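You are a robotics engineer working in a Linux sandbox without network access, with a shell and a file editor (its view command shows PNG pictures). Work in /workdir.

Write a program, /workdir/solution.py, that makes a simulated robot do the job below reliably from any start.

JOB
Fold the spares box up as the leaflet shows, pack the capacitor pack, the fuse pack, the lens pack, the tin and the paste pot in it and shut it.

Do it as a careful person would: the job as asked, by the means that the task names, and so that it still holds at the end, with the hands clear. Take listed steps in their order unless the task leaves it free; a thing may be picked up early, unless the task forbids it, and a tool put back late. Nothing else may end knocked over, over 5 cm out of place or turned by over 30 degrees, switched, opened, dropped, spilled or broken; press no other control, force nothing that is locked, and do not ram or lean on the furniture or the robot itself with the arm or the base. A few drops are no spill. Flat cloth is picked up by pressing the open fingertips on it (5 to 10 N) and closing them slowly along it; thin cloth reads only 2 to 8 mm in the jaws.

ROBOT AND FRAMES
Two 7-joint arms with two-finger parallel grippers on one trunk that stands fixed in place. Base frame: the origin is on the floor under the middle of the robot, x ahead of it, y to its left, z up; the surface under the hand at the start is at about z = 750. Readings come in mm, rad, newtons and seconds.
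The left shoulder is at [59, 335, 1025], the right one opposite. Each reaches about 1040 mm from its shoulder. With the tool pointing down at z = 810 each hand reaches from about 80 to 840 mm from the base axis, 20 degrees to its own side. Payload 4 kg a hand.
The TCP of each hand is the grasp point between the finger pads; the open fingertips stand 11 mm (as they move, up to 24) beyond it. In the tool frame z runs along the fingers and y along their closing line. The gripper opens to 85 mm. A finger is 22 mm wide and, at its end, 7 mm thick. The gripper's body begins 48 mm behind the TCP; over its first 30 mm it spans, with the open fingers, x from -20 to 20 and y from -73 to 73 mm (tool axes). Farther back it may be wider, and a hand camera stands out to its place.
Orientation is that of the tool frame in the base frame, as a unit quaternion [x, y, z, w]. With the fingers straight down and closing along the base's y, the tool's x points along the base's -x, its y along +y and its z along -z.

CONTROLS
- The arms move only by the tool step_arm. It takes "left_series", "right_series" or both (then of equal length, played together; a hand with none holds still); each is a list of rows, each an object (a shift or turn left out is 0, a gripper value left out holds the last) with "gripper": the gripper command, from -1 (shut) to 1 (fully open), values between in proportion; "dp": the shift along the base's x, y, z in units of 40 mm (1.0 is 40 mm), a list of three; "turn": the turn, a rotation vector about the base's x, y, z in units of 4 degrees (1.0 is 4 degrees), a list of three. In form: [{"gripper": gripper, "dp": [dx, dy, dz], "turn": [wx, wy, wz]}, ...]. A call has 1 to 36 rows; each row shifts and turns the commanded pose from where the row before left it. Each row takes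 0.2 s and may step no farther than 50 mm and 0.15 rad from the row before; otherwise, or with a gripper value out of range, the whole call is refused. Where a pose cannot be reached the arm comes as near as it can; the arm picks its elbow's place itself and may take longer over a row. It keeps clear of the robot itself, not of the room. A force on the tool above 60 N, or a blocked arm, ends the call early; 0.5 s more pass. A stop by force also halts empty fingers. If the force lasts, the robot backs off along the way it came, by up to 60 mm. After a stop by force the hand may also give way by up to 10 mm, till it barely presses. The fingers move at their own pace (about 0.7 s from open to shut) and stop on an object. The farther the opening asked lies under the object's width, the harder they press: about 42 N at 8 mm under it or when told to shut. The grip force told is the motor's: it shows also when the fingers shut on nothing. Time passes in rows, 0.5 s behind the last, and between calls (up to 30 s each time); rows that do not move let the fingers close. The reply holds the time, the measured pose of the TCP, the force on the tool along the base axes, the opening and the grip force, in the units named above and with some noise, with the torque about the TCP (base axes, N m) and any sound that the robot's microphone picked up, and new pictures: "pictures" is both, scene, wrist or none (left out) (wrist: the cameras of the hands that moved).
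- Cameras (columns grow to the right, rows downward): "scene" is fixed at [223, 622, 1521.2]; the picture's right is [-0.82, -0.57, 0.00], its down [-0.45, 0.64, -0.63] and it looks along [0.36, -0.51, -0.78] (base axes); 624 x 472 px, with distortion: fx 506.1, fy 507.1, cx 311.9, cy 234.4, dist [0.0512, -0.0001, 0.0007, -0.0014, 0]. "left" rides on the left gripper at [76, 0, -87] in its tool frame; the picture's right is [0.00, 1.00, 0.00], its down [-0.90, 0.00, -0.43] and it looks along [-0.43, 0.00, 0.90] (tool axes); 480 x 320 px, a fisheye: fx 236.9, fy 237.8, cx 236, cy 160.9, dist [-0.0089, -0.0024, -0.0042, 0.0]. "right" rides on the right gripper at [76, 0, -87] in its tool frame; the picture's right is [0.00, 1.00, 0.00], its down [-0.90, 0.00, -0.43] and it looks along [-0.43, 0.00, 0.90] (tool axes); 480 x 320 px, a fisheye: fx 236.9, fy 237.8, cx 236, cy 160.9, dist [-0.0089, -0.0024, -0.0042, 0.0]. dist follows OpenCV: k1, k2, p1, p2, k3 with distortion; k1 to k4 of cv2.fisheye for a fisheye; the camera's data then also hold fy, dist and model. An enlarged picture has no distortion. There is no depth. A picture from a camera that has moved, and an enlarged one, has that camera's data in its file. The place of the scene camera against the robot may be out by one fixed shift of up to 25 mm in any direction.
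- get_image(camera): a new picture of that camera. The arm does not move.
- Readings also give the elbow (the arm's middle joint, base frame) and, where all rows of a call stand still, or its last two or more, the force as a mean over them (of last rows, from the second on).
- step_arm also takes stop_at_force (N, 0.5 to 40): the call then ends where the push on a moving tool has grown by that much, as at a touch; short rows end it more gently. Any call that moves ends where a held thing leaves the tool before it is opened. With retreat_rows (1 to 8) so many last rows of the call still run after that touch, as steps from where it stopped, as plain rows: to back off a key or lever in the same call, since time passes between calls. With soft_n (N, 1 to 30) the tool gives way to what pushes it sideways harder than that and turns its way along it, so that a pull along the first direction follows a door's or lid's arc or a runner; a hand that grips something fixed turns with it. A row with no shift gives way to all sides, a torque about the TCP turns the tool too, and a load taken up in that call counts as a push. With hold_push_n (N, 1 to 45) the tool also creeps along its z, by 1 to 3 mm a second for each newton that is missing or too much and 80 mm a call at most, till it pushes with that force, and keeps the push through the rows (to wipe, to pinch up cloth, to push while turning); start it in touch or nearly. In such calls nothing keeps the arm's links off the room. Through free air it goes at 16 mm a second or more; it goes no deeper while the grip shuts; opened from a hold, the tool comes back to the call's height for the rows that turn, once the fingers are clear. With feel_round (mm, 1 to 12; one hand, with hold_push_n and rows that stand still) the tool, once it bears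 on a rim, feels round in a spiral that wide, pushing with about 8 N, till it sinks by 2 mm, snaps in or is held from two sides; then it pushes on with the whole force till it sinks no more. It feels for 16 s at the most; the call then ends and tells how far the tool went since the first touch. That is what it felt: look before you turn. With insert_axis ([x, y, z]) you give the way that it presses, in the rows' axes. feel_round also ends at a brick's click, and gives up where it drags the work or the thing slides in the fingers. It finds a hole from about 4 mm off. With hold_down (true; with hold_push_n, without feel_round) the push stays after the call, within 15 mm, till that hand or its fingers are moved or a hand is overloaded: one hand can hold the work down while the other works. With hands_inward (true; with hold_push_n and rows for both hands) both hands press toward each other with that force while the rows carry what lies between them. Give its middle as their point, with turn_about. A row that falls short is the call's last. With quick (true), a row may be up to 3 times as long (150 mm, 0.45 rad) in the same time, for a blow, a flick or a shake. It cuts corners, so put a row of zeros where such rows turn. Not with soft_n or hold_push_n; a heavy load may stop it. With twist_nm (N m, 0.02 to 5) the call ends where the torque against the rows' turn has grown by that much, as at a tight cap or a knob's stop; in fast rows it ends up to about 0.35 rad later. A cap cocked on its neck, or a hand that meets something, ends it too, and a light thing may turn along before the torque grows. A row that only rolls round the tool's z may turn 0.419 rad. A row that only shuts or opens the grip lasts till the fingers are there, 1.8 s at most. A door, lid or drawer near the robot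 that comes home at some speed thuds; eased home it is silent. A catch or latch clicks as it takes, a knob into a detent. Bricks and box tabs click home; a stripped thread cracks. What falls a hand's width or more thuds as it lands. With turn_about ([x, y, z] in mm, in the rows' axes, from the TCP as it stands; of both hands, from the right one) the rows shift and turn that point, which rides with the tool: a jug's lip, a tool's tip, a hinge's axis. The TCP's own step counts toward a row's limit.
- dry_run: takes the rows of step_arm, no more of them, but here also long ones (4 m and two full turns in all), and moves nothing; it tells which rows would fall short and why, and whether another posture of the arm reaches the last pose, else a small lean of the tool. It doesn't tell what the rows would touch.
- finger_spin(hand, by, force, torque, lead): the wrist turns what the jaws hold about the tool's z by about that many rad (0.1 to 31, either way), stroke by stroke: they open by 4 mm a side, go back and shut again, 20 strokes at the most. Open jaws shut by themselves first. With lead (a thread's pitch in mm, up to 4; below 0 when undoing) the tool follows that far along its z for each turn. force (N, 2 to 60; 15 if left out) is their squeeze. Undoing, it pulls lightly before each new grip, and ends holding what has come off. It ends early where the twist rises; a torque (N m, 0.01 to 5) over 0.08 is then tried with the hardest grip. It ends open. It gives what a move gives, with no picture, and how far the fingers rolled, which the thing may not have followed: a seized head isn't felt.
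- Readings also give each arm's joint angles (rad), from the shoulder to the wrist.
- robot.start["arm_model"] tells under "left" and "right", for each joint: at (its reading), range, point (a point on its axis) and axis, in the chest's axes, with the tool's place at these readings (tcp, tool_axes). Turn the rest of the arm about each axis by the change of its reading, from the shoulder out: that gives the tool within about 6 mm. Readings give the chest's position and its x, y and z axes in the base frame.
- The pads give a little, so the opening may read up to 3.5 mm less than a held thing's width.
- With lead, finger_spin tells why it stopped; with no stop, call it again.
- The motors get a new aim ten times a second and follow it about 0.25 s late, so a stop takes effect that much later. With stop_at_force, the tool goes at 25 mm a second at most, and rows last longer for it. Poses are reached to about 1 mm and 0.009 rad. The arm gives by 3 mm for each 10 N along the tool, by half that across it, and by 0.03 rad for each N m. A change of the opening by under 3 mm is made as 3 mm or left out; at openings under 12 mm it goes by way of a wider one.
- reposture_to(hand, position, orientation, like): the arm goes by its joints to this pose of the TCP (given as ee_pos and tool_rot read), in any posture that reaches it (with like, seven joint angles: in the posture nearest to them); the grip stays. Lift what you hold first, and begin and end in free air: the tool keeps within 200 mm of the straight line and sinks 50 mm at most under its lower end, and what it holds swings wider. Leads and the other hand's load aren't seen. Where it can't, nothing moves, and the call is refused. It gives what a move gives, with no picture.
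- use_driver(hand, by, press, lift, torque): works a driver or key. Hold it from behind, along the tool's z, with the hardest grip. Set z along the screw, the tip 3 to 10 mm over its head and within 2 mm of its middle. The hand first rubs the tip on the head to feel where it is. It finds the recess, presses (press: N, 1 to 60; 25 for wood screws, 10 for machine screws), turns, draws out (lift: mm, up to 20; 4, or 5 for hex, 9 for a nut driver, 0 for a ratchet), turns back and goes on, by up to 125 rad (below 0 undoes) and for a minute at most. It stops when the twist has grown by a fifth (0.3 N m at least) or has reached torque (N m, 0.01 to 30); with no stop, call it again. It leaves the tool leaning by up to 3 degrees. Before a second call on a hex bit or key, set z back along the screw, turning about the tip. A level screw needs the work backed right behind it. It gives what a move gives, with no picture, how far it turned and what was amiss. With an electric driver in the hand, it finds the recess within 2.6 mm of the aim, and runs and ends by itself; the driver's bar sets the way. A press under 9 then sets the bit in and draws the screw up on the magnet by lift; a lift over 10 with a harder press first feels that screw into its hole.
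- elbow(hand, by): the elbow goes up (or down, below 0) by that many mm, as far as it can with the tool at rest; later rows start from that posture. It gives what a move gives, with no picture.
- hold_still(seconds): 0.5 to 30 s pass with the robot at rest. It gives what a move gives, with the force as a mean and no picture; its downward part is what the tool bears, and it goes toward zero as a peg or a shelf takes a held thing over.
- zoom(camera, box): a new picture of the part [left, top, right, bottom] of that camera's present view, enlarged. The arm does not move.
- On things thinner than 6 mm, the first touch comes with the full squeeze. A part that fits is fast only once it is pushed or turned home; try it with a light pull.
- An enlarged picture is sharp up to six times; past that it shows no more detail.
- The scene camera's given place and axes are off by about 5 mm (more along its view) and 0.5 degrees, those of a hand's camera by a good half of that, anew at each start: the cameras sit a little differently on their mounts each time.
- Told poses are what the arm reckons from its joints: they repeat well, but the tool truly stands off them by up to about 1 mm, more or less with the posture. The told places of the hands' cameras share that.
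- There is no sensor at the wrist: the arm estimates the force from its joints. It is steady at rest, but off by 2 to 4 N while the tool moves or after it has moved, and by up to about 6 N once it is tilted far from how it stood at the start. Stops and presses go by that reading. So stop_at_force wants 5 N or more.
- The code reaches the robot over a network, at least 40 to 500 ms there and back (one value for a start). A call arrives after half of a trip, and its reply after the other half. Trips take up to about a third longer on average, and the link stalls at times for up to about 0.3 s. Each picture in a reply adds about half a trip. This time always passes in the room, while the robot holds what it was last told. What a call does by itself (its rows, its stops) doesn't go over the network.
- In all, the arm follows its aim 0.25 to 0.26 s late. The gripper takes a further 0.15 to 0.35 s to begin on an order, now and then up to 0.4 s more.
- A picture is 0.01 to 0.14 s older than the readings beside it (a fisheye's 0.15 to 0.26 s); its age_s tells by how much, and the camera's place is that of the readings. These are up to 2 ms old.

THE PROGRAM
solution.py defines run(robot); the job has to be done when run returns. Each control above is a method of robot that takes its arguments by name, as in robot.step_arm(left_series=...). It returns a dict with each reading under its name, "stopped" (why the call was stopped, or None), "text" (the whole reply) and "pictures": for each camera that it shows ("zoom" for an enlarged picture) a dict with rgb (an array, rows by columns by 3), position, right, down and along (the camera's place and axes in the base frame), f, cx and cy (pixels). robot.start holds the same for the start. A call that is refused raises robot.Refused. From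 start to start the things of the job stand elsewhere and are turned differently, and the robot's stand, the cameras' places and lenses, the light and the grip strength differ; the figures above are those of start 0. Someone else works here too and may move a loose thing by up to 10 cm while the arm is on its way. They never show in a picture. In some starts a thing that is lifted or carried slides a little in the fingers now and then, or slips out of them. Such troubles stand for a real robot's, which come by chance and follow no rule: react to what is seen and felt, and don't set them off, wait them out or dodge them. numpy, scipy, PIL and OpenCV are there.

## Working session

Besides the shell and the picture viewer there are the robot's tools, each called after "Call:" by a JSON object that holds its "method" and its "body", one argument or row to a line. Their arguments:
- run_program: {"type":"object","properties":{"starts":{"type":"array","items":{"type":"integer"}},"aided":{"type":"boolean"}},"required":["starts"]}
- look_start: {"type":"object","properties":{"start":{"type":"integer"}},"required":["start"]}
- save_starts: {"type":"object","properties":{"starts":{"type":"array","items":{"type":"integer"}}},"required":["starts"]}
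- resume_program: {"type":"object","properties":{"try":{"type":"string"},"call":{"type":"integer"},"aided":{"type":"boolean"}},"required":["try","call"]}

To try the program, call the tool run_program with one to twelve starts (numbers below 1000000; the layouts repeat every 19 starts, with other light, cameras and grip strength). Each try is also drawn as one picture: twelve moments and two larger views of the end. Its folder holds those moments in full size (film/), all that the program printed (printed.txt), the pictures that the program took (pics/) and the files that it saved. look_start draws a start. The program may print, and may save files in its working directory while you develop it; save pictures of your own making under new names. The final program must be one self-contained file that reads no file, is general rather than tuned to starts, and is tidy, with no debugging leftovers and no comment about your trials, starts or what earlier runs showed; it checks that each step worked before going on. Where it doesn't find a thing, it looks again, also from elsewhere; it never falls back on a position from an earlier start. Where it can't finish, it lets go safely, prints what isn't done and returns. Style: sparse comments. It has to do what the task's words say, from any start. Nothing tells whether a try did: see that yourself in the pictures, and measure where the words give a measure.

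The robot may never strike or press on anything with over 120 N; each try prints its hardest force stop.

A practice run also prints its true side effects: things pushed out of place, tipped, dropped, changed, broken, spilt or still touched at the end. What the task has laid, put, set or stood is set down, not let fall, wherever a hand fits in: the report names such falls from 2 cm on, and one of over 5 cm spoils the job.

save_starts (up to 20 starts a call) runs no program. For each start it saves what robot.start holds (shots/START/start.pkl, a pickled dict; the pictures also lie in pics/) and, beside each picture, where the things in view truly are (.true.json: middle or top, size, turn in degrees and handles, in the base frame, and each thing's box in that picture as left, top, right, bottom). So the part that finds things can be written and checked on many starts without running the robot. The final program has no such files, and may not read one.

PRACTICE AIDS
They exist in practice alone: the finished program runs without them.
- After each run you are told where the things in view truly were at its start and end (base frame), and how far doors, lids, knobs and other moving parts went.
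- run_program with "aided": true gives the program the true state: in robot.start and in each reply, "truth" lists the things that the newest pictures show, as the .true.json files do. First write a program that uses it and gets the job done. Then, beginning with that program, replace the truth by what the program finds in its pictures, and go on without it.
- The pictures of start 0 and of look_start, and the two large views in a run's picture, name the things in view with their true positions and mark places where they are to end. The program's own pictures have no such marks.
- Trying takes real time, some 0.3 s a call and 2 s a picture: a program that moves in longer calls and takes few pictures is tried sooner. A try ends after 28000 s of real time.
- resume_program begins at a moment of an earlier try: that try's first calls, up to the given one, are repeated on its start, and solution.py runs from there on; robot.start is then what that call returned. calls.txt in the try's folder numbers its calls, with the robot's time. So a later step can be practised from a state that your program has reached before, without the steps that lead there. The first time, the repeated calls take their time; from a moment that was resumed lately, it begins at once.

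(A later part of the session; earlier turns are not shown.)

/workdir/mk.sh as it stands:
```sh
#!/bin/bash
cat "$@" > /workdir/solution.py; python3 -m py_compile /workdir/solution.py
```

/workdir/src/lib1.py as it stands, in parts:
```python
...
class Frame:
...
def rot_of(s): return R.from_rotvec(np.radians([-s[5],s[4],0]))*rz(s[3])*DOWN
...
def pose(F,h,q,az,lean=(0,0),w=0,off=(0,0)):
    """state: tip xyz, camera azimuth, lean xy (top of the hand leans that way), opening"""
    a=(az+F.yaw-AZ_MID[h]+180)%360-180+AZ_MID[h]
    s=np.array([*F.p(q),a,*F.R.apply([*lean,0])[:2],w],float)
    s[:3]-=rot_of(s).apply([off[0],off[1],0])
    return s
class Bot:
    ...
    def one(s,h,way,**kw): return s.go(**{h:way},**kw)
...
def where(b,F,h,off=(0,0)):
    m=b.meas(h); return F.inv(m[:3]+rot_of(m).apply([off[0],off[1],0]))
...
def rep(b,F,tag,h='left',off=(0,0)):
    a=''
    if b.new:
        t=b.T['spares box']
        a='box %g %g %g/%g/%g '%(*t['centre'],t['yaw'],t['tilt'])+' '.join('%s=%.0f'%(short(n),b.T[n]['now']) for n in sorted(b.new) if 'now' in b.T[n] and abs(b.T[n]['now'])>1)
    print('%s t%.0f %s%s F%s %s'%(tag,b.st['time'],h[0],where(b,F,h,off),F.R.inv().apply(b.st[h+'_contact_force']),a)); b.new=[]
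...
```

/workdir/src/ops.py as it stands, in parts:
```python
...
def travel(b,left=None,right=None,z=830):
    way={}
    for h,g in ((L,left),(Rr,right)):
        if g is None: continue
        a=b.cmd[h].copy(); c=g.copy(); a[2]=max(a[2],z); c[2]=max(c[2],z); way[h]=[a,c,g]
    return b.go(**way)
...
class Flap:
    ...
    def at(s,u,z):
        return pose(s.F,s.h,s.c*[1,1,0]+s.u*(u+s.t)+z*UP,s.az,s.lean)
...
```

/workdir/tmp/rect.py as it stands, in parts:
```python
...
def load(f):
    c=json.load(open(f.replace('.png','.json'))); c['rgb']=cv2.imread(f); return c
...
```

```bash
cd /workdir; ls; cat src/lib1.py; cat src/ops.py; cat exp/e6.py
```

```text
__pycache__
exp
mk.sh
pics
runs
shots
solution.py
src
start0
tmp
import numpy as np, cv2, re
from scipy.spatial.transform import Rotation as R
np.set_printoptions(precision=1,suppress=True,linewidth=200)
def rx(a): return R.from_euler('x',a,degrees=True)
def ry(a): return R.from_euler('y',a,degrees=True)
def rz(a): return R.from_euler('z',a,degrees=True)
def ext(w): return np.sqrt(57.5**2-(w/2-5.5)**2)-33
DOWN=R.from_quat([1,0,0,0])
AZ_MID={'left':330.,'right':30.}
class Frame:
    def __init__(s,x,y,yaw,z=750.):
        s.o=np.array([x,y,z],float); s.yaw=yaw; s.R=rz(yaw)
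    def p(s,q): return s.o+s.R.apply(np.array(q,float))
    def inv(s,p): return s.R.inv().apply(np.array(p,float)-s.o)
WORLD=Frame(0,0,0,750)
def rot_of(s): return R.from_rotvec(np.radians([-s[5],s[4],0]))*rz(s[3])*DOWN
def tcp_of(s): return s[:3]-rot_of(s).apply([0,0,ext(s[6])])
def pose(F,h,q,az,lean=(0,0),w=0,off=(0,0)):
    """state: tip xyz, camera azimuth, lean xy (top of the hand leans that way), opening"""
    a=(az+F.yaw-AZ_MID[h]+180)%360-180+AZ_MID[h]
    s=np.array([*F.p(q),a,*F.R.apply([*lean,0])[:2],w],float)
    s[:3]-=rot_of(s).apply([off[0],off[1],0])
    return s
class Bot:
    def __init__(s,robot):
        s.r=robot; s.st=robot.start; s.T={}; s.new=[]; s.note(s.st)
        s.cmd={h:s.meas(h) for h in ('left','right')}
        s.gw={h:s.cmd[h][6] for h in s.cmd}
    def meas(s,h):
        r=R.from_quat(s.st[h+'_tool_rot']); w=float(np.clip(s.st[h+'_grip_width'],0,85))
        up=-r.apply([0,0,1]); n=np.hypot(up[0],up[1]); lean=up[:2]/max(n,1e-9)*np.degrees(np.arctan2(n,up[2]))
        x=(R.from_rotvec(np.radians([-lean[1],lean[0],0])).inv()*r).apply([1,0,0])
        mid=s.cmd[h][3] if hasattr(s,'cmd') else AZ_MID[h]+(-60 if h=='left' else 60)*(s.st[h+'_joint angles'][6]/2)
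        a=(np.degrees(np.arctan2(x[1],x[0]))-mid+180)%360-180+mid
        return np.array([*(np.array(s.st[h+'_ee_pos'])+r.apply([0,0,ext(w)])),a,*lean,w])
    def sync(s,h):
        m=s.meas(h); p=tcp_of(m); m[6]=s.cmd[h][6]; m[:3]+=p-tcp_of(m); s.cmd[h]=m
    def note(s,r):
        if 'left_ee_pos' in r: s.st=r
        for t in r.get('truth') or []:
            n=t['name'].replace('spares box ',''); s.T[n]=t
            if r.get('pictures') and n not in s.new: s.new.append(n)
        return r
    def steps(s,a,b,v,w):
        return int(max(np.ceil(np.linalg.norm(tcp_of(b)-tcp_of(a))/v),np.ceil((abs(b[3]-a[3])+np.linalg.norm(b[4:6]-a[4:6]))/w),1))
    def go(s,left=None,right=None,v=40,w=7.5,pictures=None,**kw):
        W={h:[s.cmd[h]]+list(x) for h,x in (('left',left),('right',right)) if x is not None}
        m=max(len(x) for x in W.values())
        P={h:[] for h in W}
        for h in W: W[h]+=[W[h][-1]]*(m-len(W[h]))
        for i in range(m-1):
            n=max(s.steps(W[h][i],W[h][i+1],v,w) for h in W)
            for h in W: P[h]+=[W[h][i]+(W[h][i+1]-W[h][i])*k/n for k in range(1,n+1)]
        n=len(next(iter(P.values())))
        for k in range(0,n,36):
            a={}
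            for h in P:
                rows=[]; c=s.cmd[h]
                for x in P[h][k:k+36]:
                    rows.append({'dp':list((tcp_of(x)-tcp_of(c))/40),'turn':list(np.degrees((rot_of(x)*rot_of(c).inv()).as_rotvec())/4),'gripper':float(np.clip(x[6]/42.5-1,-1,1))}); c=x
                a[h+'_series']=rows
            if pictures and k+36>=n: a['pictures']=pictures
            r=s.note(s.r.step_arm(**a,**kw))
            for h in P: s.cmd[h]=P[h][k:k+36][-1].copy()
            extra=[l for l in r['text'].split('\n') if not re.match(r'(time|left_|right_|chest|stops so|(left|right) joints allow)',l) and 'changed by as much' not in l]
            if extra: print('  note:',extra)
            for h in P:
                if r['stopped'] or 'hold_push_n' in kw or any('short' in l and h in l for l in extra): s.sync(h)
            if r['stopped']: break
        return r
    def one(s,h,way,**kw): return s.go(**{h:way},**kw)
    def shifted(s,h,d):
        x=s.cmd[h].copy(); x[:3]+=d; return x
    def pic(s,cam='scene'): return s.note(s.r.get_image(camera=cam))
    def wait(s,t): return s.note(s.r.hold_still(seconds=t))
    def zoom(s,cam,box): return s.note(s.r.zoom(camera=cam,box=[int(b) for b in box]))
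def where(b,F,h,off=(0,0)):
    m=b.meas(h); return F.inv(m[:3]+rot_of(m).apply([off[0],off[1],0]))
def short(n): return ''.join(x[0] for x in n.split()[:-1]).upper()+n.split()[-1]
def rep(b,F,tag,h='left',off=(0,0)):
    a=''
    if b.new:
        t=b.T['spares box']
        a='box %g %g %g/%g/%g '%(*t['centre'],t['yaw'],t['tilt'])+' '.join('%s=%.0f'%(short(n),b.T[n]['now']) for n in sorted(b.new) if 'now' in b.T[n] and abs(b.T[n]['now'])>1)
    print('%s t%.0f %s%s F%s %s'%(tag,b.st['time'],h[0],where(b,F,h,off),F.R.inv().apply(b.st[h+'_contact_force']),a)); b.new=[]
def true_frame(b):
    t=b.T['spares box']; c=np.array(t['centre'][:2]); yaw=t['yaw']
    return Frame(c[0],c[1],yaw)
def project(cam,P):
    d=np.asarray(P,float)-np.array(cam['position'])
    x,y,z=d@np.array(cam['right']),d@np.array(cam['down']),d@np.array(cam['along'])
    k=cam.get('dist'); m=cam.get('model')
    if m=='fisheye':
        r=np.hypot(x,y)+1e-9; t=np.arctan2(r,z); t2=t*t
        td=t*(1+t2*(k[0]+t2*(k[1]+t2*(k[2]+t2*k[3])))); a,b=td*x/r,td*y/r
    else:
        z=np.maximum(z,1e-3); a,b=x/z,y/z
        if k is not None:
            r2=a*a+b*b; g=1+r2*(k[0]+r2*(k[1]+r2*k[4]))
            a,b=a*g+2*k[2]*a*b+k[3]*(r2+2*a*a),b*g+k[2]*(r2+2*b*b)+2*k[3]*a*b
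    return np.stack([cam['cx']+cam['f']*a,cam['cy']+cam.get('fy',cam['f'])*b],-1)
L,Rr='left','right'
def dirv(a): return np.array([np.cos(np.radians(a)),np.sin(np.radians(a)),0.])
UP=np.array([0,0,1.])
OWN={'left':90,'right':-90}
def force(b,h): return np.array(b.st[h+'_contact_force'],float)
def travel(b,left=None,right=None,z=830):
    way={}
    for h,g in ((L,left),(Rr,right)):
        if g is None: continue
        a=b.cmd[h].copy(); c=g.copy(); a[2]=max(a[2],z); c[2]=max(c[2],z); way[h]=[a,c,g]
    return b.go(**way)
def hold_pose(F,h,q,az=None,lean=25):
    az=OWN[h] if az is None else az
    return pose(F,h,q,az,lean*dirv(az)[:2],off=(11,0))
def press(b,h,N):
    for k in range(3):
        d=force(b,h)-b.bias[h]-N*UP
        if np.abs(d).max()<3: break
        b.one(h,[b.shifted(h,d*np.array([0.45,0.45,0.33]))]*2,v=4)
def land(b,h,p,N):
    b.bias=getattr(b,'bias',{}); b.bias[h]=force(b,h)
    q=p.copy(); q[2]-=2
    b.one(h,[q],v=5); press(b,h,N)
class Flap:
    def __init__(s,F,h,hinge,out,length,az,lean=(0,0)):
        s.F,s.h,s.c,s.u,s.len,s.az,s.lean=F,h,np.array([*hinge,1.5]),dirv(out),length,az,lean
        s.t=11 if abs(np.cos(np.radians(az-out)))>0.7 else 7
    def at(s,u,z):
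        return pose(s.F,s.h,s.c*[1,1,0]+s.u*(u+s.t)+z*UP,s.az,s.lean)
    def read(s,b):
        q=where(b,s.F,s.h)-s.c*[1,1,0]; return q@s.u-s.t,q[2]
    def face(s,a,r):
        t=np.radians(a); return r*np.cos(t)+1.5*np.sin(t),1.5+r*np.sin(t)-1.5*np.cos(t)
def pry(b,f,N,top=50,tag=''):
    h=f.h
    b.one(h,[f.at(f.len+6,3)],v=8); f0=force(b,h)
    b.one(h,[f.at(f.len+6,-1.5)]*2,v=3); z0=f.read(b)[1]
    d=N*0.5
    b.one(h,[f.at(f.len+4,z0+0.3),f.at(f.len-d,z0+0.3),f.at(f.len-d,z0+0.3)],v=3)
    u=f.F.R.apply(f.u); n=(force(b,h)-f0)@u; r=f.read(b)[0]
    c=(r-f.len+d)/max(n,1)
    print(tag,'z0 %.1f edge %.1f n %.1f c %.2f'%(z0,r-f.len,n,c))
    c=np.clip(c,0.3,1.0); f.c=f.c+f.u*(r-f.len)
    way=[]
    for a in np.arange(0,top+1,2.5):
        t=np.radians(a); ft=min(a/12,1)*N*0.3
        way.append(f.at(f.len*np.cos(t)-c*(N*np.cos(t)+ft*np.sin(t)),z0+0.3+f.len*np.sin(t)+0.3*(ft*np.cos(t)-N*np.sin(t))))
    b.one(h,[way[0]]+way,v=4,pictures='wrist' if DBG else None); rep(b,f.F,tag+' top',h)
    t=np.radians(top)
    b.one(h,[f.at(f.len*np.cos(t)+6,f.len*np.sin(t)+4),f.at(f.len+6,f.len*np.sin(t)+4),f.at(f.len+6,4)],v=8,pictures='wrist' if DBG else None); rep(b,f.F,tag+' rest',h)
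def sweep(f,a0,a1):
    way=[]
    for a in np.linspace(a0,a1,int((a1-a0)/6)+2):
        if a<=90:
            u,z=f.face(a,f.len); way.append(f.at(u,max(z-12+4*a/90,3)))
        else: way.append(f.at(*f.face(a,f.len-8)))
    return way
def overfold(b,f,a0,a1,wait=8,tag=''):
    way=sweep(f,a0,a1)
    b.one(f.h,way,v=6,pictures='wrist' if DBG else None); rep(b,f.F,tag+' over',f.h)
    b.wait(wait)
    b.one(f.h,sweep(f,min(a1*0.55,90),a1)[::-2]+[f.at(f.len*0.6+6,f.len+15)],v=12,pictures='wrist' if DBG else None); rep(b,f.F,tag+' left',f.h)
DBG=True
def run(robot):
    b=Bot(robot); F=true_frame(b)
    hp=hold_pose(F,Rr,(10,-20,3))
    f=Flap(F,L,(-101.5,0),180,45,90)
    travel(b,left=f.at(51,20),right=hold_pose(F,Rr,(10,-20,15)))
    land(b,Rr,hp,30); rep(b,F,'hold',Rr)
    pry(b,f,17,tag='Lside')
    press(b,Rr,12)
    overfold(b,f,20,132,tag='Lside')
    g=Flap(F,L,(101.5,0),0,45,90)
    travel(b,left=g.at(51,20))
    press(b,Rr,30)
    pry(b,g,17,tag='Rside')
    press(b,Rr,12)
    overfold(b,g,20,132,tag='Rside')
    b.pic('scene'); b.pic('right'); rep(b,F,'end')
```

```bash
cd /workdir; cat runs/013_start13/printed.txt; cat runs/013_start13/calls.txt | head -80; ls runs/013_start13/pics; cat tmp/sheet.py
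```

```text
hold t17 r[ 9.7 -8.8  7.3] F[-2.1 -4.8 23.7] box 453 224 752/-14/0 
Lside z0 -0.4 edge -1.6 n 8.4 c 0.82
Lside top t27 l[-123.9    0.    31.9] F[-1.   0.2 -1.2] box 453 224 752/-14/0 
Lside rest t30 l[-158.6   -0.1    4.4] F[-1.   0.4  1. ] box 453 224 752/-14/0 
Lside over t40 l[-83.3   0.2  30.5] F[-1.8  0.4  0.5] box 453 224 752/-14/0 
Lside left t51 l[-140.6    0.5   60.8] F[-0.3  0.1 -0.7] box 453 224 752/-14/0 
Rside z0 -0.5 edge -7.9 n 2.9 c 0.19
Rside top t69 l[124.5  -1.   32.8] F[ 0.5  2.1 -0.4] box 453 224 752/-14/0 
Rside rest t72 l[150.7  -0.6   5.1] F[0.7 0.4 1.6] box 453 224 752/-14/0 
Rside over t81 l[76.5 -1.1 31.2] F[ 0.5  0.8 -1.1] box 453 224 752/-14/0 
Rside left t92 l[133.   -0.5  61.8] F[-0.9  0.1 -0.6] box 453 224 752/-14/0 
end t92 l[133.   -0.5  61.8] F[-0.9  0.1 -0.6] box 453 224 752/-14/0 
1 8.6 s step_arm
2 11.2 s step_arm
3 12.6 s step_arm
4 14.2 s step_arm
5 15.6 s step_arm
6 16.8 s step_arm
7 18.3 s step_arm
8 19.7 s step_arm
9 21.9 s step_arm
10 27.4 s step_arm
11 30.5 s step_arm
12 32.1 s step_arm
13 33.3 s step_arm
14 34.5 s step_arm
15 39.5 s step_arm
16 48.5 s hold_still
17 51.1 s step_arm
18 54.3 s step_arm
19 55.7 s step_arm
20 56.9 s step_arm
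21 58.1 s step_arm
22 59.5 s step_arm
23 60.9 s step_arm
24 63.1 s step_arm
25 68.7 s step_arm
26 71.7 s step_arm
27 73.3 s step_arm
28 74.6 s step_arm
29 75.8 s step_arm
30 80.8 s step_arm
31 89.7 s hold_still
32 92.3 s step_arm
33 92.8 s get_image
34 93.3 s get_image
000_left.json
000_left.png
000_right.json
000_right.png
000_scene.json
000_scene.png
013_left.json
013_left.png
015_left.json
015_left.png
020_left.json
020_left.png
024_left.json
024_left.png
034_left.json
034_left.png
036_left.json
036_left.png
041_left.json
041_left.png
045_left.json
045_left.png
046_scene.json
046_scene.png
047_right.json
047_right.png
import sys,glob,cv2,numpy as np,os
# sheet.py run [pattern] [cols] [first] [last]
d=sorted(glob.glob('runs/*'))[-1] if sys.argv[1]=='-' else glob.glob('runs/%03d_*'%int(sys.argv[1]))[0]
pat=sys.argv[2] if len(sys.argv)>2 else '*'
cols=int(sys.argv[3]) if len(sys.argv)>3 else 3
fs=[f for f in sorted(glob.glob(d+'/pics/*.png')) if any(p=='*' or p in os.path.basename(f) for p in pat.split(',')) and not os.path.basename(f).startswith('000')]
if len(sys.argv)>4: fs=fs[int(sys.argv[4]):int(sys.argv[5]) if len(sys.argv)>5 else None]
W=int(os.environ.get('W',480)); H=W*3//4
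ims=[]
for f in fs:
    im=cv2.imread(f); s=min(W/im.shape[1],H/im.shape[0]); im=cv2.resize(im,None,fx=s,fy=s,interpolation=cv2.INTER_AREA if s<1 else cv2.INTER_CUBIC)
    o=np.zeros((H,W,3),np.uint8); o[:im.shape[0],:im.shape[1]]=im[:H,:W]
    cv2.putText(o,os.path.basename(f)[:-4],(3,14),0,0.5,(0,255,255),1); ims.append(o)
while len(ims)%cols: ims.append(ims[0]*0)
cv2.imwrite('tmp/a.png',np.vstack([np.hstack(ims[i:i+cols]) for i in range(0,len(ims),cols)]))
print(d,len(fs))
```

```bash
cd /workdir; python3 tmp/sheet.py 13 '*' 3; ls exp; cat exp/e4.py exp/e5.py 2>/dev/null | head -120
```

```text
runs/013_start13 10
e1.py
e2.py
e3.py
e4.py
e5.py
e6.py
def run(robot):
    b=Bot(robot); F=Frame(498,25,-90)
    RL=down(180); o=(-11,0)
    b.go(right=[b.cmd['right']]*3,hold_push_n=12,hold_down=True)
    def pt(a,r=32):
        t=np.radians(a); return (-101.5-r*np.cos(t)-1.5*np.sin(t),0,1.5+r*np.sin(t)-1.5*np.cos(t))
    def push(a):
        if a<=90:
            t=np.radians(a); return [tip(F,(-101.5-45*np.cos(t)-1.5*np.sin(t),0,8 if a<50 else 20),RL,off=o)]
        return push(90)+[tip(F,pt(k,38),RL,off=o) for k in range(100,a+1,10)]
    b.go(left=[tip(F,(-148,0,10),RL,off=o),tip(F,(-135,0,25),RL,off=o)],v=4)
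    for a,wait in ((120,0),(120,0),(120,0),(120,5),(120,30),(120,30),(120,90)):
        b.go(left=push(a),v=8,pictures='wrist'); rep(b,F,'push%d'%a,off=o)
        while wait>0: robot.hold_still(seconds=min(wait,30)); wait-=30
        b.pic('left'); rep(b,F,'  wait',off=o)
        b.go(left=push(a)[::-1]+[tip(F,(-142,0,20),RL,off=o)],v=8,pictures='wrist'); rep(b,F,'  back',off=o)
    robot.hold_still(seconds=30); b.pic('left'); rep(b,F,'  wait',off=o)
def run(robot):
    b=Bot(robot); F=true_frame(b); print(b.cmd)
    b.go(left=[pose(F,L,(0,150,200),90)],right=[pose(F,Rr,(0,-120,200),-90)])
    for lean in (0,15,30):
        b.go(left=[pose(F,L,(0,150,100),90,(0,lean))],right=[pose(F,Rr,(0,-50,100),-90)])
        r=robot.dry_run(left_series=[{'dp':list(F.R.apply([0,-10,0])/40)}]*20); print(lean,[l for l in r['text'].split('\n') if not re.match('left_|right_|chest|time',l)])
    b.go(left=[pose(F,L,(0,200,100),90)],right=[pose(F,Rr,(0,-10,15),-90,w=85)])
    b.go(right=[pose(F,Rr,(0,-10,0.5),-90,w=85)],v=3,pictures='wrist'); rep(b,F,'press',Rr)
    b.go(right=[pose(F,Rr,(0,20,0.5),-90,w=85)],v=5,pictures='wrist'); rep(b,F,'drag',Rr)
    b.go(right=[pose(F,Rr,(0,20,0.5),-110,w=85)],v=5,w=3,pictures='wrist'); rep(b,F,'turn',Rr)
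    b.go(right=[pose(F,Rr,(0,20,-3),-110,w=85)],v=5,w=3,pictures='wrist'); rep(b,F,'press',Rr)
    b.go(right=[pose(F,Rr,(0,20,-3),-90,w=85)],v=5,w=3,pictures='wrist'); rep(b,F,'turn',Rr)
    b.go(right=[pose(F,Rr,(0,0,-3),-90,w=85)],v=5,w=3,pictures='wrist'); rep(b,F,'drag',Rr)
```

View /workdir/tmp/a.png

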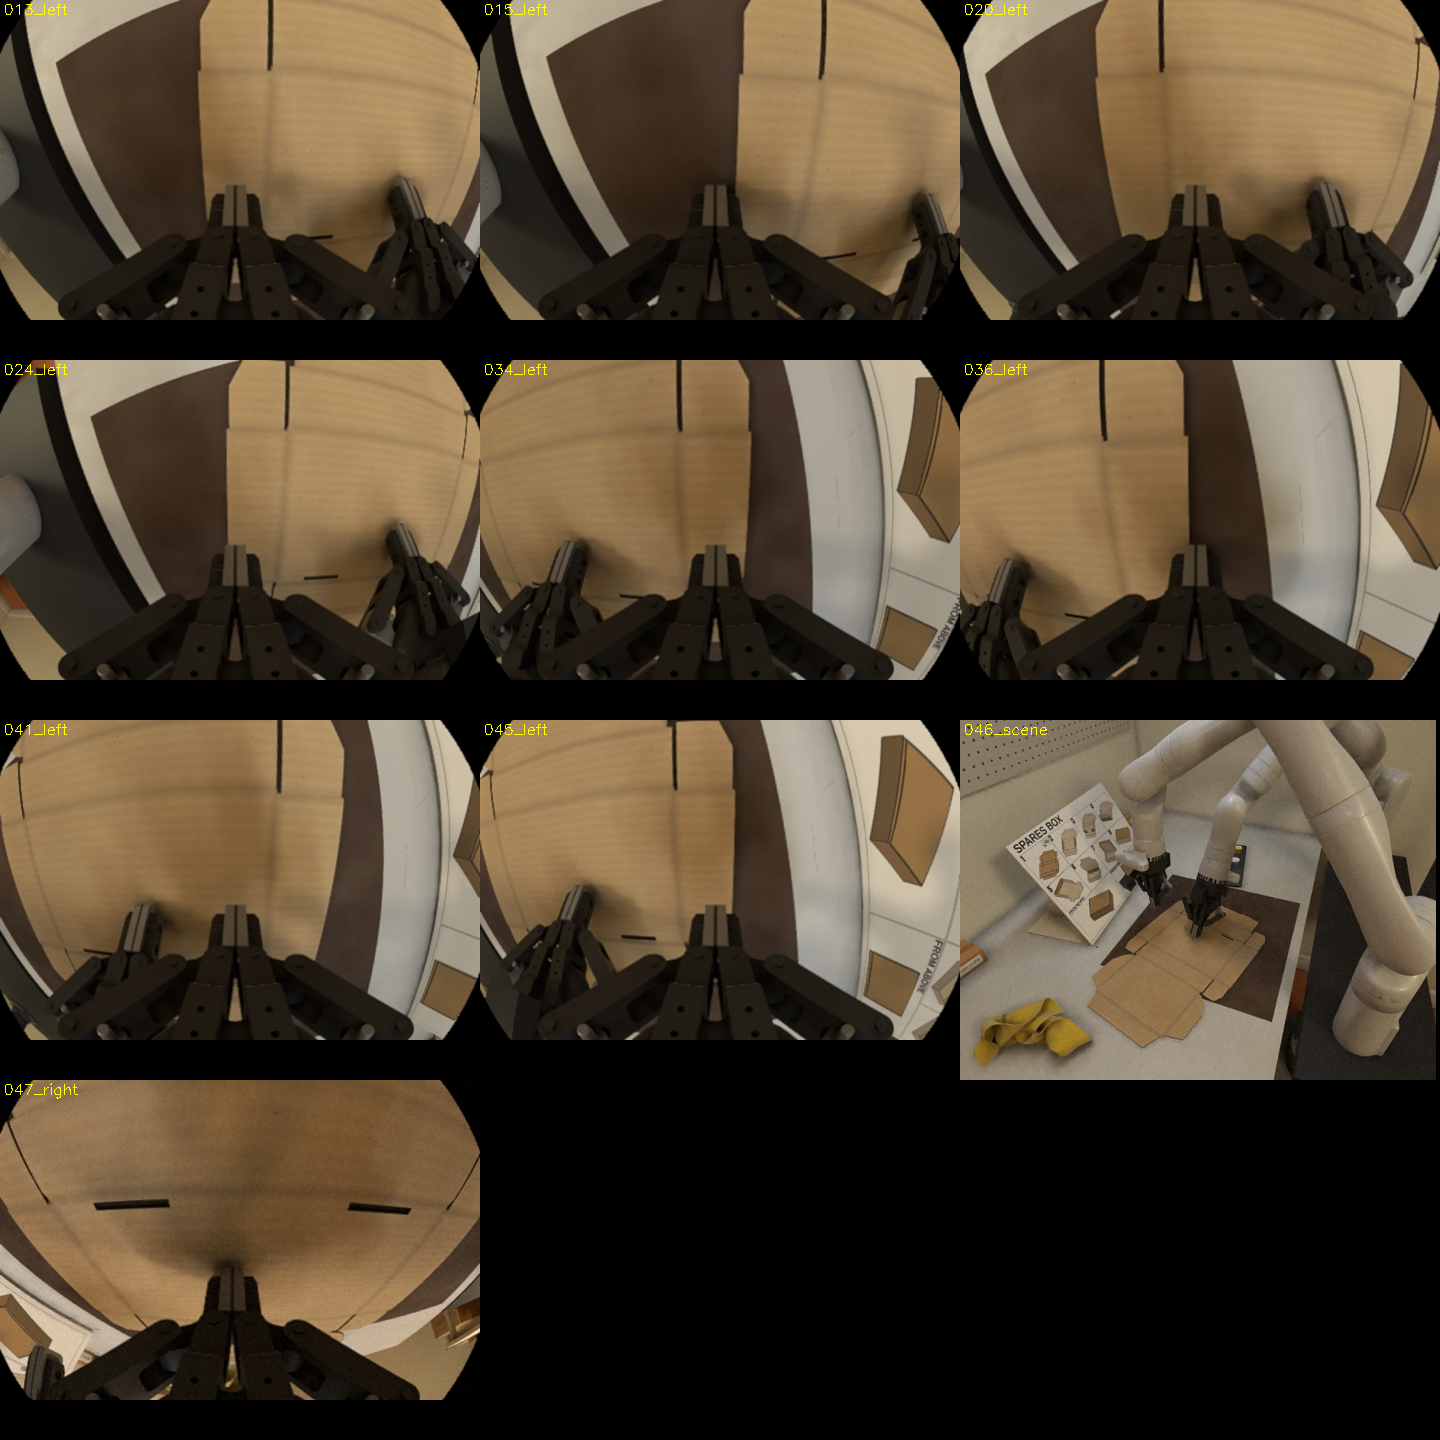

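View /workdir/start0/pics/000_scene.png

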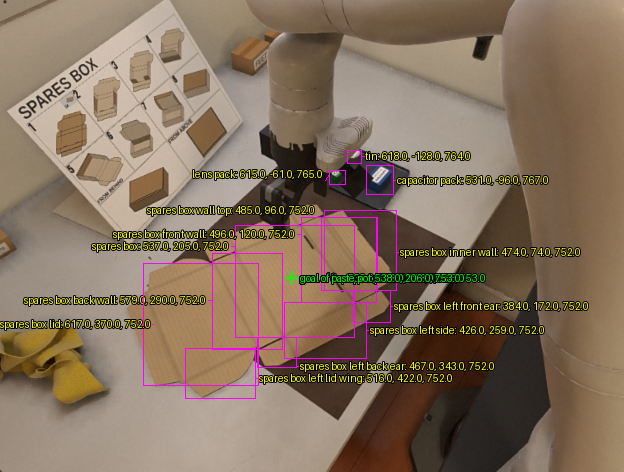

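```bash
cd /workdir; cat > exp/e7.py <<'E'
DBG=False
def run(robot):
    b=Bot(robot); F=Frame(453,224,-14)
    b.bias={Rr:np.zeros(3)}
    for az in (90,180):
        g=Flap(F,L,(101.5,0),0,45,az)
        travel(b,left=g.at(51,5),z=790); rep(b,F,'az%d'%az)
        for z in (2,0,-1,-2,-3,-4,-1):
            b.one(L,[g.at(51,z)]*2,v=3); rep(b,F,' z%g'%z)
        b.one(L,[g.at(51,0)]*2,v=3)
        for u in (47,45,43,41,39,37,35,33):
            b.one(L,[g.at(u,0)]*2,v=3); rep(b,F,' u%g'%u)
        b.one(L,[g.at(51,0),g.at(51,10)],v=5)
E
./mk.sh src/lib1.py src/ops.py exp/e7.py
```

```text
(no output)
```

Call:
{"method": "resume_program", "body": {
  "try": "013_start13",
  "call": 21,
  "aided": true
}}

```text
start 13: the program ran to its end; ended at 113 s after 37 calls; force stops 0; side effects: spares is still touched; picture: runs/014_start13/film.png
truly, at the start (base frame, mm): spares box middle [453.0, 224.0, 752.0], turned -14.0 degrees; capacitor pack middle [484.0, -84.0, 767.0], turned 8.0 degrees; spares box inside top [453.0, 226.0, 753.0], turned -14.0 degrees; fuse pack middle [487.0, -257.0, 764.0], turned 15.0 degrees; lens pack middle [531.0, -162.0, 765.0], turned 6.0 degrees; tin middle [465.0, -175.0, 764.0], turned 17.0 degrees; paste pot middle [555.0, -244.0, 766.0], turned 17.0 degrees; spares box right side middle [573.0, 193.0, 752.0], turned to -0.0 degrees (shut 90.0, open 0.0); spares box back wall middle [476.0, 315.0, 752.0], turned to 0.0 degrees (shut 90.0, open 0.0); spares box front wall middle [429.0, 133.0, 752.0], turned to 0.0 degrees (shut 90.0, open 0.0); spares box right back ear middle [596.0, 284.0, 752.0], turned to 0.0 degrees (shut 90.0, open 0.0); spares box right front ear middle [549.0, 100.0, 752.0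], turned to -0.0 degrees (shut 90.0, open 0.0); spares box wall top middle [423.0, 108.0, 752.0], turned to 0.0 degrees (shut 90.0, open 0.0); spares box inner wall middle [417.0, 83.0, 752.0], turned to 0.0 degrees (shut 90.0, open 0.0); spares box left side middle [332.0, 255.0, 752.0], turned to 0.0 degrees (shut 90.0, open 0.0); spares box lid middle [498.0, 402.0, 752.0], turned to -0.0 degrees (shut 90.0, open 0.0)
truly, at the end (base frame, mm): spares box middle [452.0, 224.0, 752.0], turned -14.0 degrees; capacitor pack middle [484.0, -84.0, 767.0], turned 8.0 degrees; spares box inside top [453.0, 226.0, 753.0], turned -14.0 degrees; fuse pack middle [487.0, -257.0, 764.0], turned 15.0 degrees; lens pack middle [531.0, -162.0, 765.0], turned 6.0 degrees; tin middle [465.0, -175.0, 764.0], turned 17.0 degrees; paste pot middle [555.0, -244.0, 766.0], turned 17.0 degrees; spares box right side middle [573.0, 194.0, 752.0], turned to 0.7 degrees (shut 90.0, open 0.0); spares box front wall middle [429.0, 133.0, 752.0], turned to 0.0 degrees (shut 90.0, open 0.0); spares box wall top middle [423.0, 108.0, 752.0], turned to -0.0 degrees (shut 90.0, open 0.0); spares box right back ear middle [595.0, 285.0, 752.0], turned to 0.1 degrees (shut 90.0, open 0.0); spares box right front ear middle [549.0, 100.0, 752.0], turned to 0.0 degrees (shut 90.0, open 0.0); spares box back wall middle [475.0, 316.0, 752.0], turned to 0.1 degrees (shut 90.0, open 0.0); spares box inner wall middle [417.0, 83.0, 752.0], turned to -0.0 degrees (shut 90.0, open 0.0); spares box left side middle [332.0, 255.0, 752.0], turned to 0.0 degrees (shut 90.0, open 0.0); spares box left front ear middle [308.0, 161.0, 752.0], turned to 0.2 degrees (shut 90.0, open 0.0)
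truly, parts that move: spares box right side turns from 90 (shut) to 0 (open) degrees: -0 at the start, -0 to 4.4 on the way, 0.7 at the end; spares box back wall turns from 90 (shut) to 0 (open) degrees: 0 at the start, 0 to 0.1 on the way, 0.1 at the end; spares box front wall turns from 90 (shut) to 0 (open) degrees: 0 at the start, 0 to 0 on the way, 0 at the end; spares box right back ear turns from 90 (shut) to 0 (open) degrees: 0 at the start, 0 to 0.1 on the way, 0.1 at the end; spares box right front ear turns from 90 (shut) to 0 (open) degrees: -0 at the start, -0 to -0 on the way, 0 at the end; spares box wall top turns from 90 (shut) to 0 (open) degrees: 0 at the start, 0 to 0 on the way, -0 at the end; spares box inner wall turns from 90 (shut) to 0 (open) degrees: 0 at the start, 0 to 0 on the way, -0 at the end; spares box left side turns from 90 (shut) to 0 (open) degrees: 0 at the start, 0 to 0 on the way, 0 at the end
az90 t60 l[159.4   0.    5.3] F[-0.5  0.4  0. ] 
 z2 t61 l[159.5  -0.3   2.5] F[-1.3  0.7  0.9] 
 z0 t62 l[159.9  -0.4   0.5] F[-1.2  0.7  1.8] 
 z-1 t63 l[160.3  -0.3  -0.7] F[-1.7  0.2  1.2] 
 z-2 t64 l[160.3  -0.1  -0.7] F[-1.5  0.9  2.5] 
 z-3 t66 l[160.3  -0.1  -0.7] F[-1.8  1.2  4.1] 
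 z-4 t67 l[160.3  -0.1  -0.7] F[-2.7  0.9  6.1] 
 z-1 t68 l[159.8  -0.4  -0.7] F[-1.2  0.2  0.5] 
 u47 t71 l[155.9  -0.1   0.6] F[-0.3  0.4 -0.5] 
 u45 t72 l[153.7  -0.    1. ] F[ 0.7  0.2 -1.1] 
 u43 t73 l[152.4  -0.2   0.1] F[ 0.7 -0.3 -0.2] 
 u41 t74 l[150.8   0.    1.8] F[2.  0.1 1.6] 
 u39 t76 l[149.   -0.    2.1] F[2.3 1.  2.3] 
 u37 t77 l[146.7   0.3   2.2] F[2.7 1.1 2.8] 
 u35 t78 l[145.1   0.2   2.3] F[3.7 0.9 2.6] 
 u33 t79 l[142.9   0.3   2.4] F[2.7 0.8 3.2] 
az180 t90 l[164.5   0.7   5.9] F[-0.7  0.4 -0.4] 
 z2 t92 l[163.8   0.8   2.5] F[-0.3  1.3  1.3] 
 z0 t93 l[163.8   0.7   0.5] F[0.3 1.6 2. ] 
 z-1 t94 l[164.    0.6  -0.1] F[-0.6  1.4  2.9] 
 z-2 t96 l[164.1   0.7  -0.1] F[-0.7  1.8  5.1] 
 z-3 t97 l[164.1   0.7  -0.1] F[-1.3  1.8  6.8] 
 z-4 t98 l[164.1   0.7  -0.1] F[-2.   2.2  8.4] 
 z-1 t99 l[164.1   0.7  -0.1] F[0.6 2.1 3.9] 
 u47 t102 l[160.3   1.5   0.6] F[0.4 0.4 0.2] 
 u45 t103 l[158.2   1.1   0.6] F[ 0.2 -0.4 -0.2] 
 u43 t104 l[157.    1.3   0.2] F[ 2.  -0.2  0.5] 
 u41 t106 l[156.8   1.2   1.4] F[ 6.1 -1.   0. ] 
 u39 t107 l[156.8   1.4   2. ] F[ 9.4 -0.3 -0.6] 
 u37 t108 l[156.6   1.4   2.2] F[12.1 -0.4 -1. ] 
 u35 t109 l[156.4   1.4   3. ] F[14.7 -0.8 -1.2] 
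 u33 t110 l[156.6   1.4   3.8] F[17.6 -0.2 -0.8]
```

```bash
cd /workdir
python3 - <<'E'
import pickle,numpy as np
s=pickle.load(open('shots/0/start.pkl','rb'))
m=s['arm_model']['left']
print(m)
E
cat > exp/e8.py <<'E'
DBG=False
def run(robot):
    b=Bot(robot); F=Frame(453,224,-14)
    b.bias={Rr:np.zeros(3)}
    w=30
    for lean in (10,20):
        o=(0,w/2)
        at=lambda u,z: pose(F,L,(-101.5-u,0,z),90,(-lean,0),w,off=o)
        s=at(51,5)
        if (rot_of(s).apply([0,1,0])@F.R.apply([-1,0,0]))<0: o=(0,-w/2)
        travel(b,left=at(51,5),z=790); rep(b,F,'lean%d'%lean,off=o)
        for z in (2,0,-1,-2,-3,-4):
            b.one(L,[at(51,z)]*2,v=3); rep(b,F,' z%g'%z,off=o)
        z0=where(b,F,L,o)[2]
        for u in (47,44,41,38,35,32):
            b.one(L,[at(u,z0-1)]*2,v=3,pictures='wrist'); rep(b,F,' u%g'%u,off=o)
        for z in (3,6,9,12,15):
            b.one(L,[at(32,z0+z)]*2,v=3,pictures='wrist'); rep(b,F,' z%g'%z,off=o)
        b.one(L,[at(32,0),at(51,0),at(51,10)],v=5,pictures='wrist'); rep(b,F,' out',off=o)
E
./mk.sh src/lib1.py src/ops.py exp/e8.py
```

```text
{'at': [-0.15411, 0.38188, -0.50824, 1.55352, 0.19286, 1.25716, 2.75745], 'range': [[-3.05433, 3.05433], [-2.19911, 2.19911], [-3.05433, 3.05433], [0.03491, 2.53073], [-3.05433, 3.05433], [-2.04204, 2.04204], [-3.05433, 3.05433]], 'point': [[60.0, 330.0, -128.4], [59.2, 335.3, 0.0], [135.7, 353.6, 195.2], [211.2, 359.7, 391.6], [393.0, 279.7, 328.3], [486.4, 241.9, 295.5], [486.2, 241.9, 128.0]], 'axis': [[0.0, 0.0, -1.0], [-0.1534, 0.9882, 0.0], [0.3683, 0.0572, 0.9279], [0.3122, 0.9325, -0.1814], [0.882, -0.3554, -0.3095], [0.3741, 0.9274, 0.0009], [-0.0006, 0.0012, -1.0]], 'slides': [False, False, False, False, False, False, False], 'tcp': [486.1, 242.1, -14.0], 'tool_axes': [[-1.0, -0.0007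, 0.0006], [-0.0007, 1.0, 0.0012], [-0.0006, 0.0012, -1.0]]}
```

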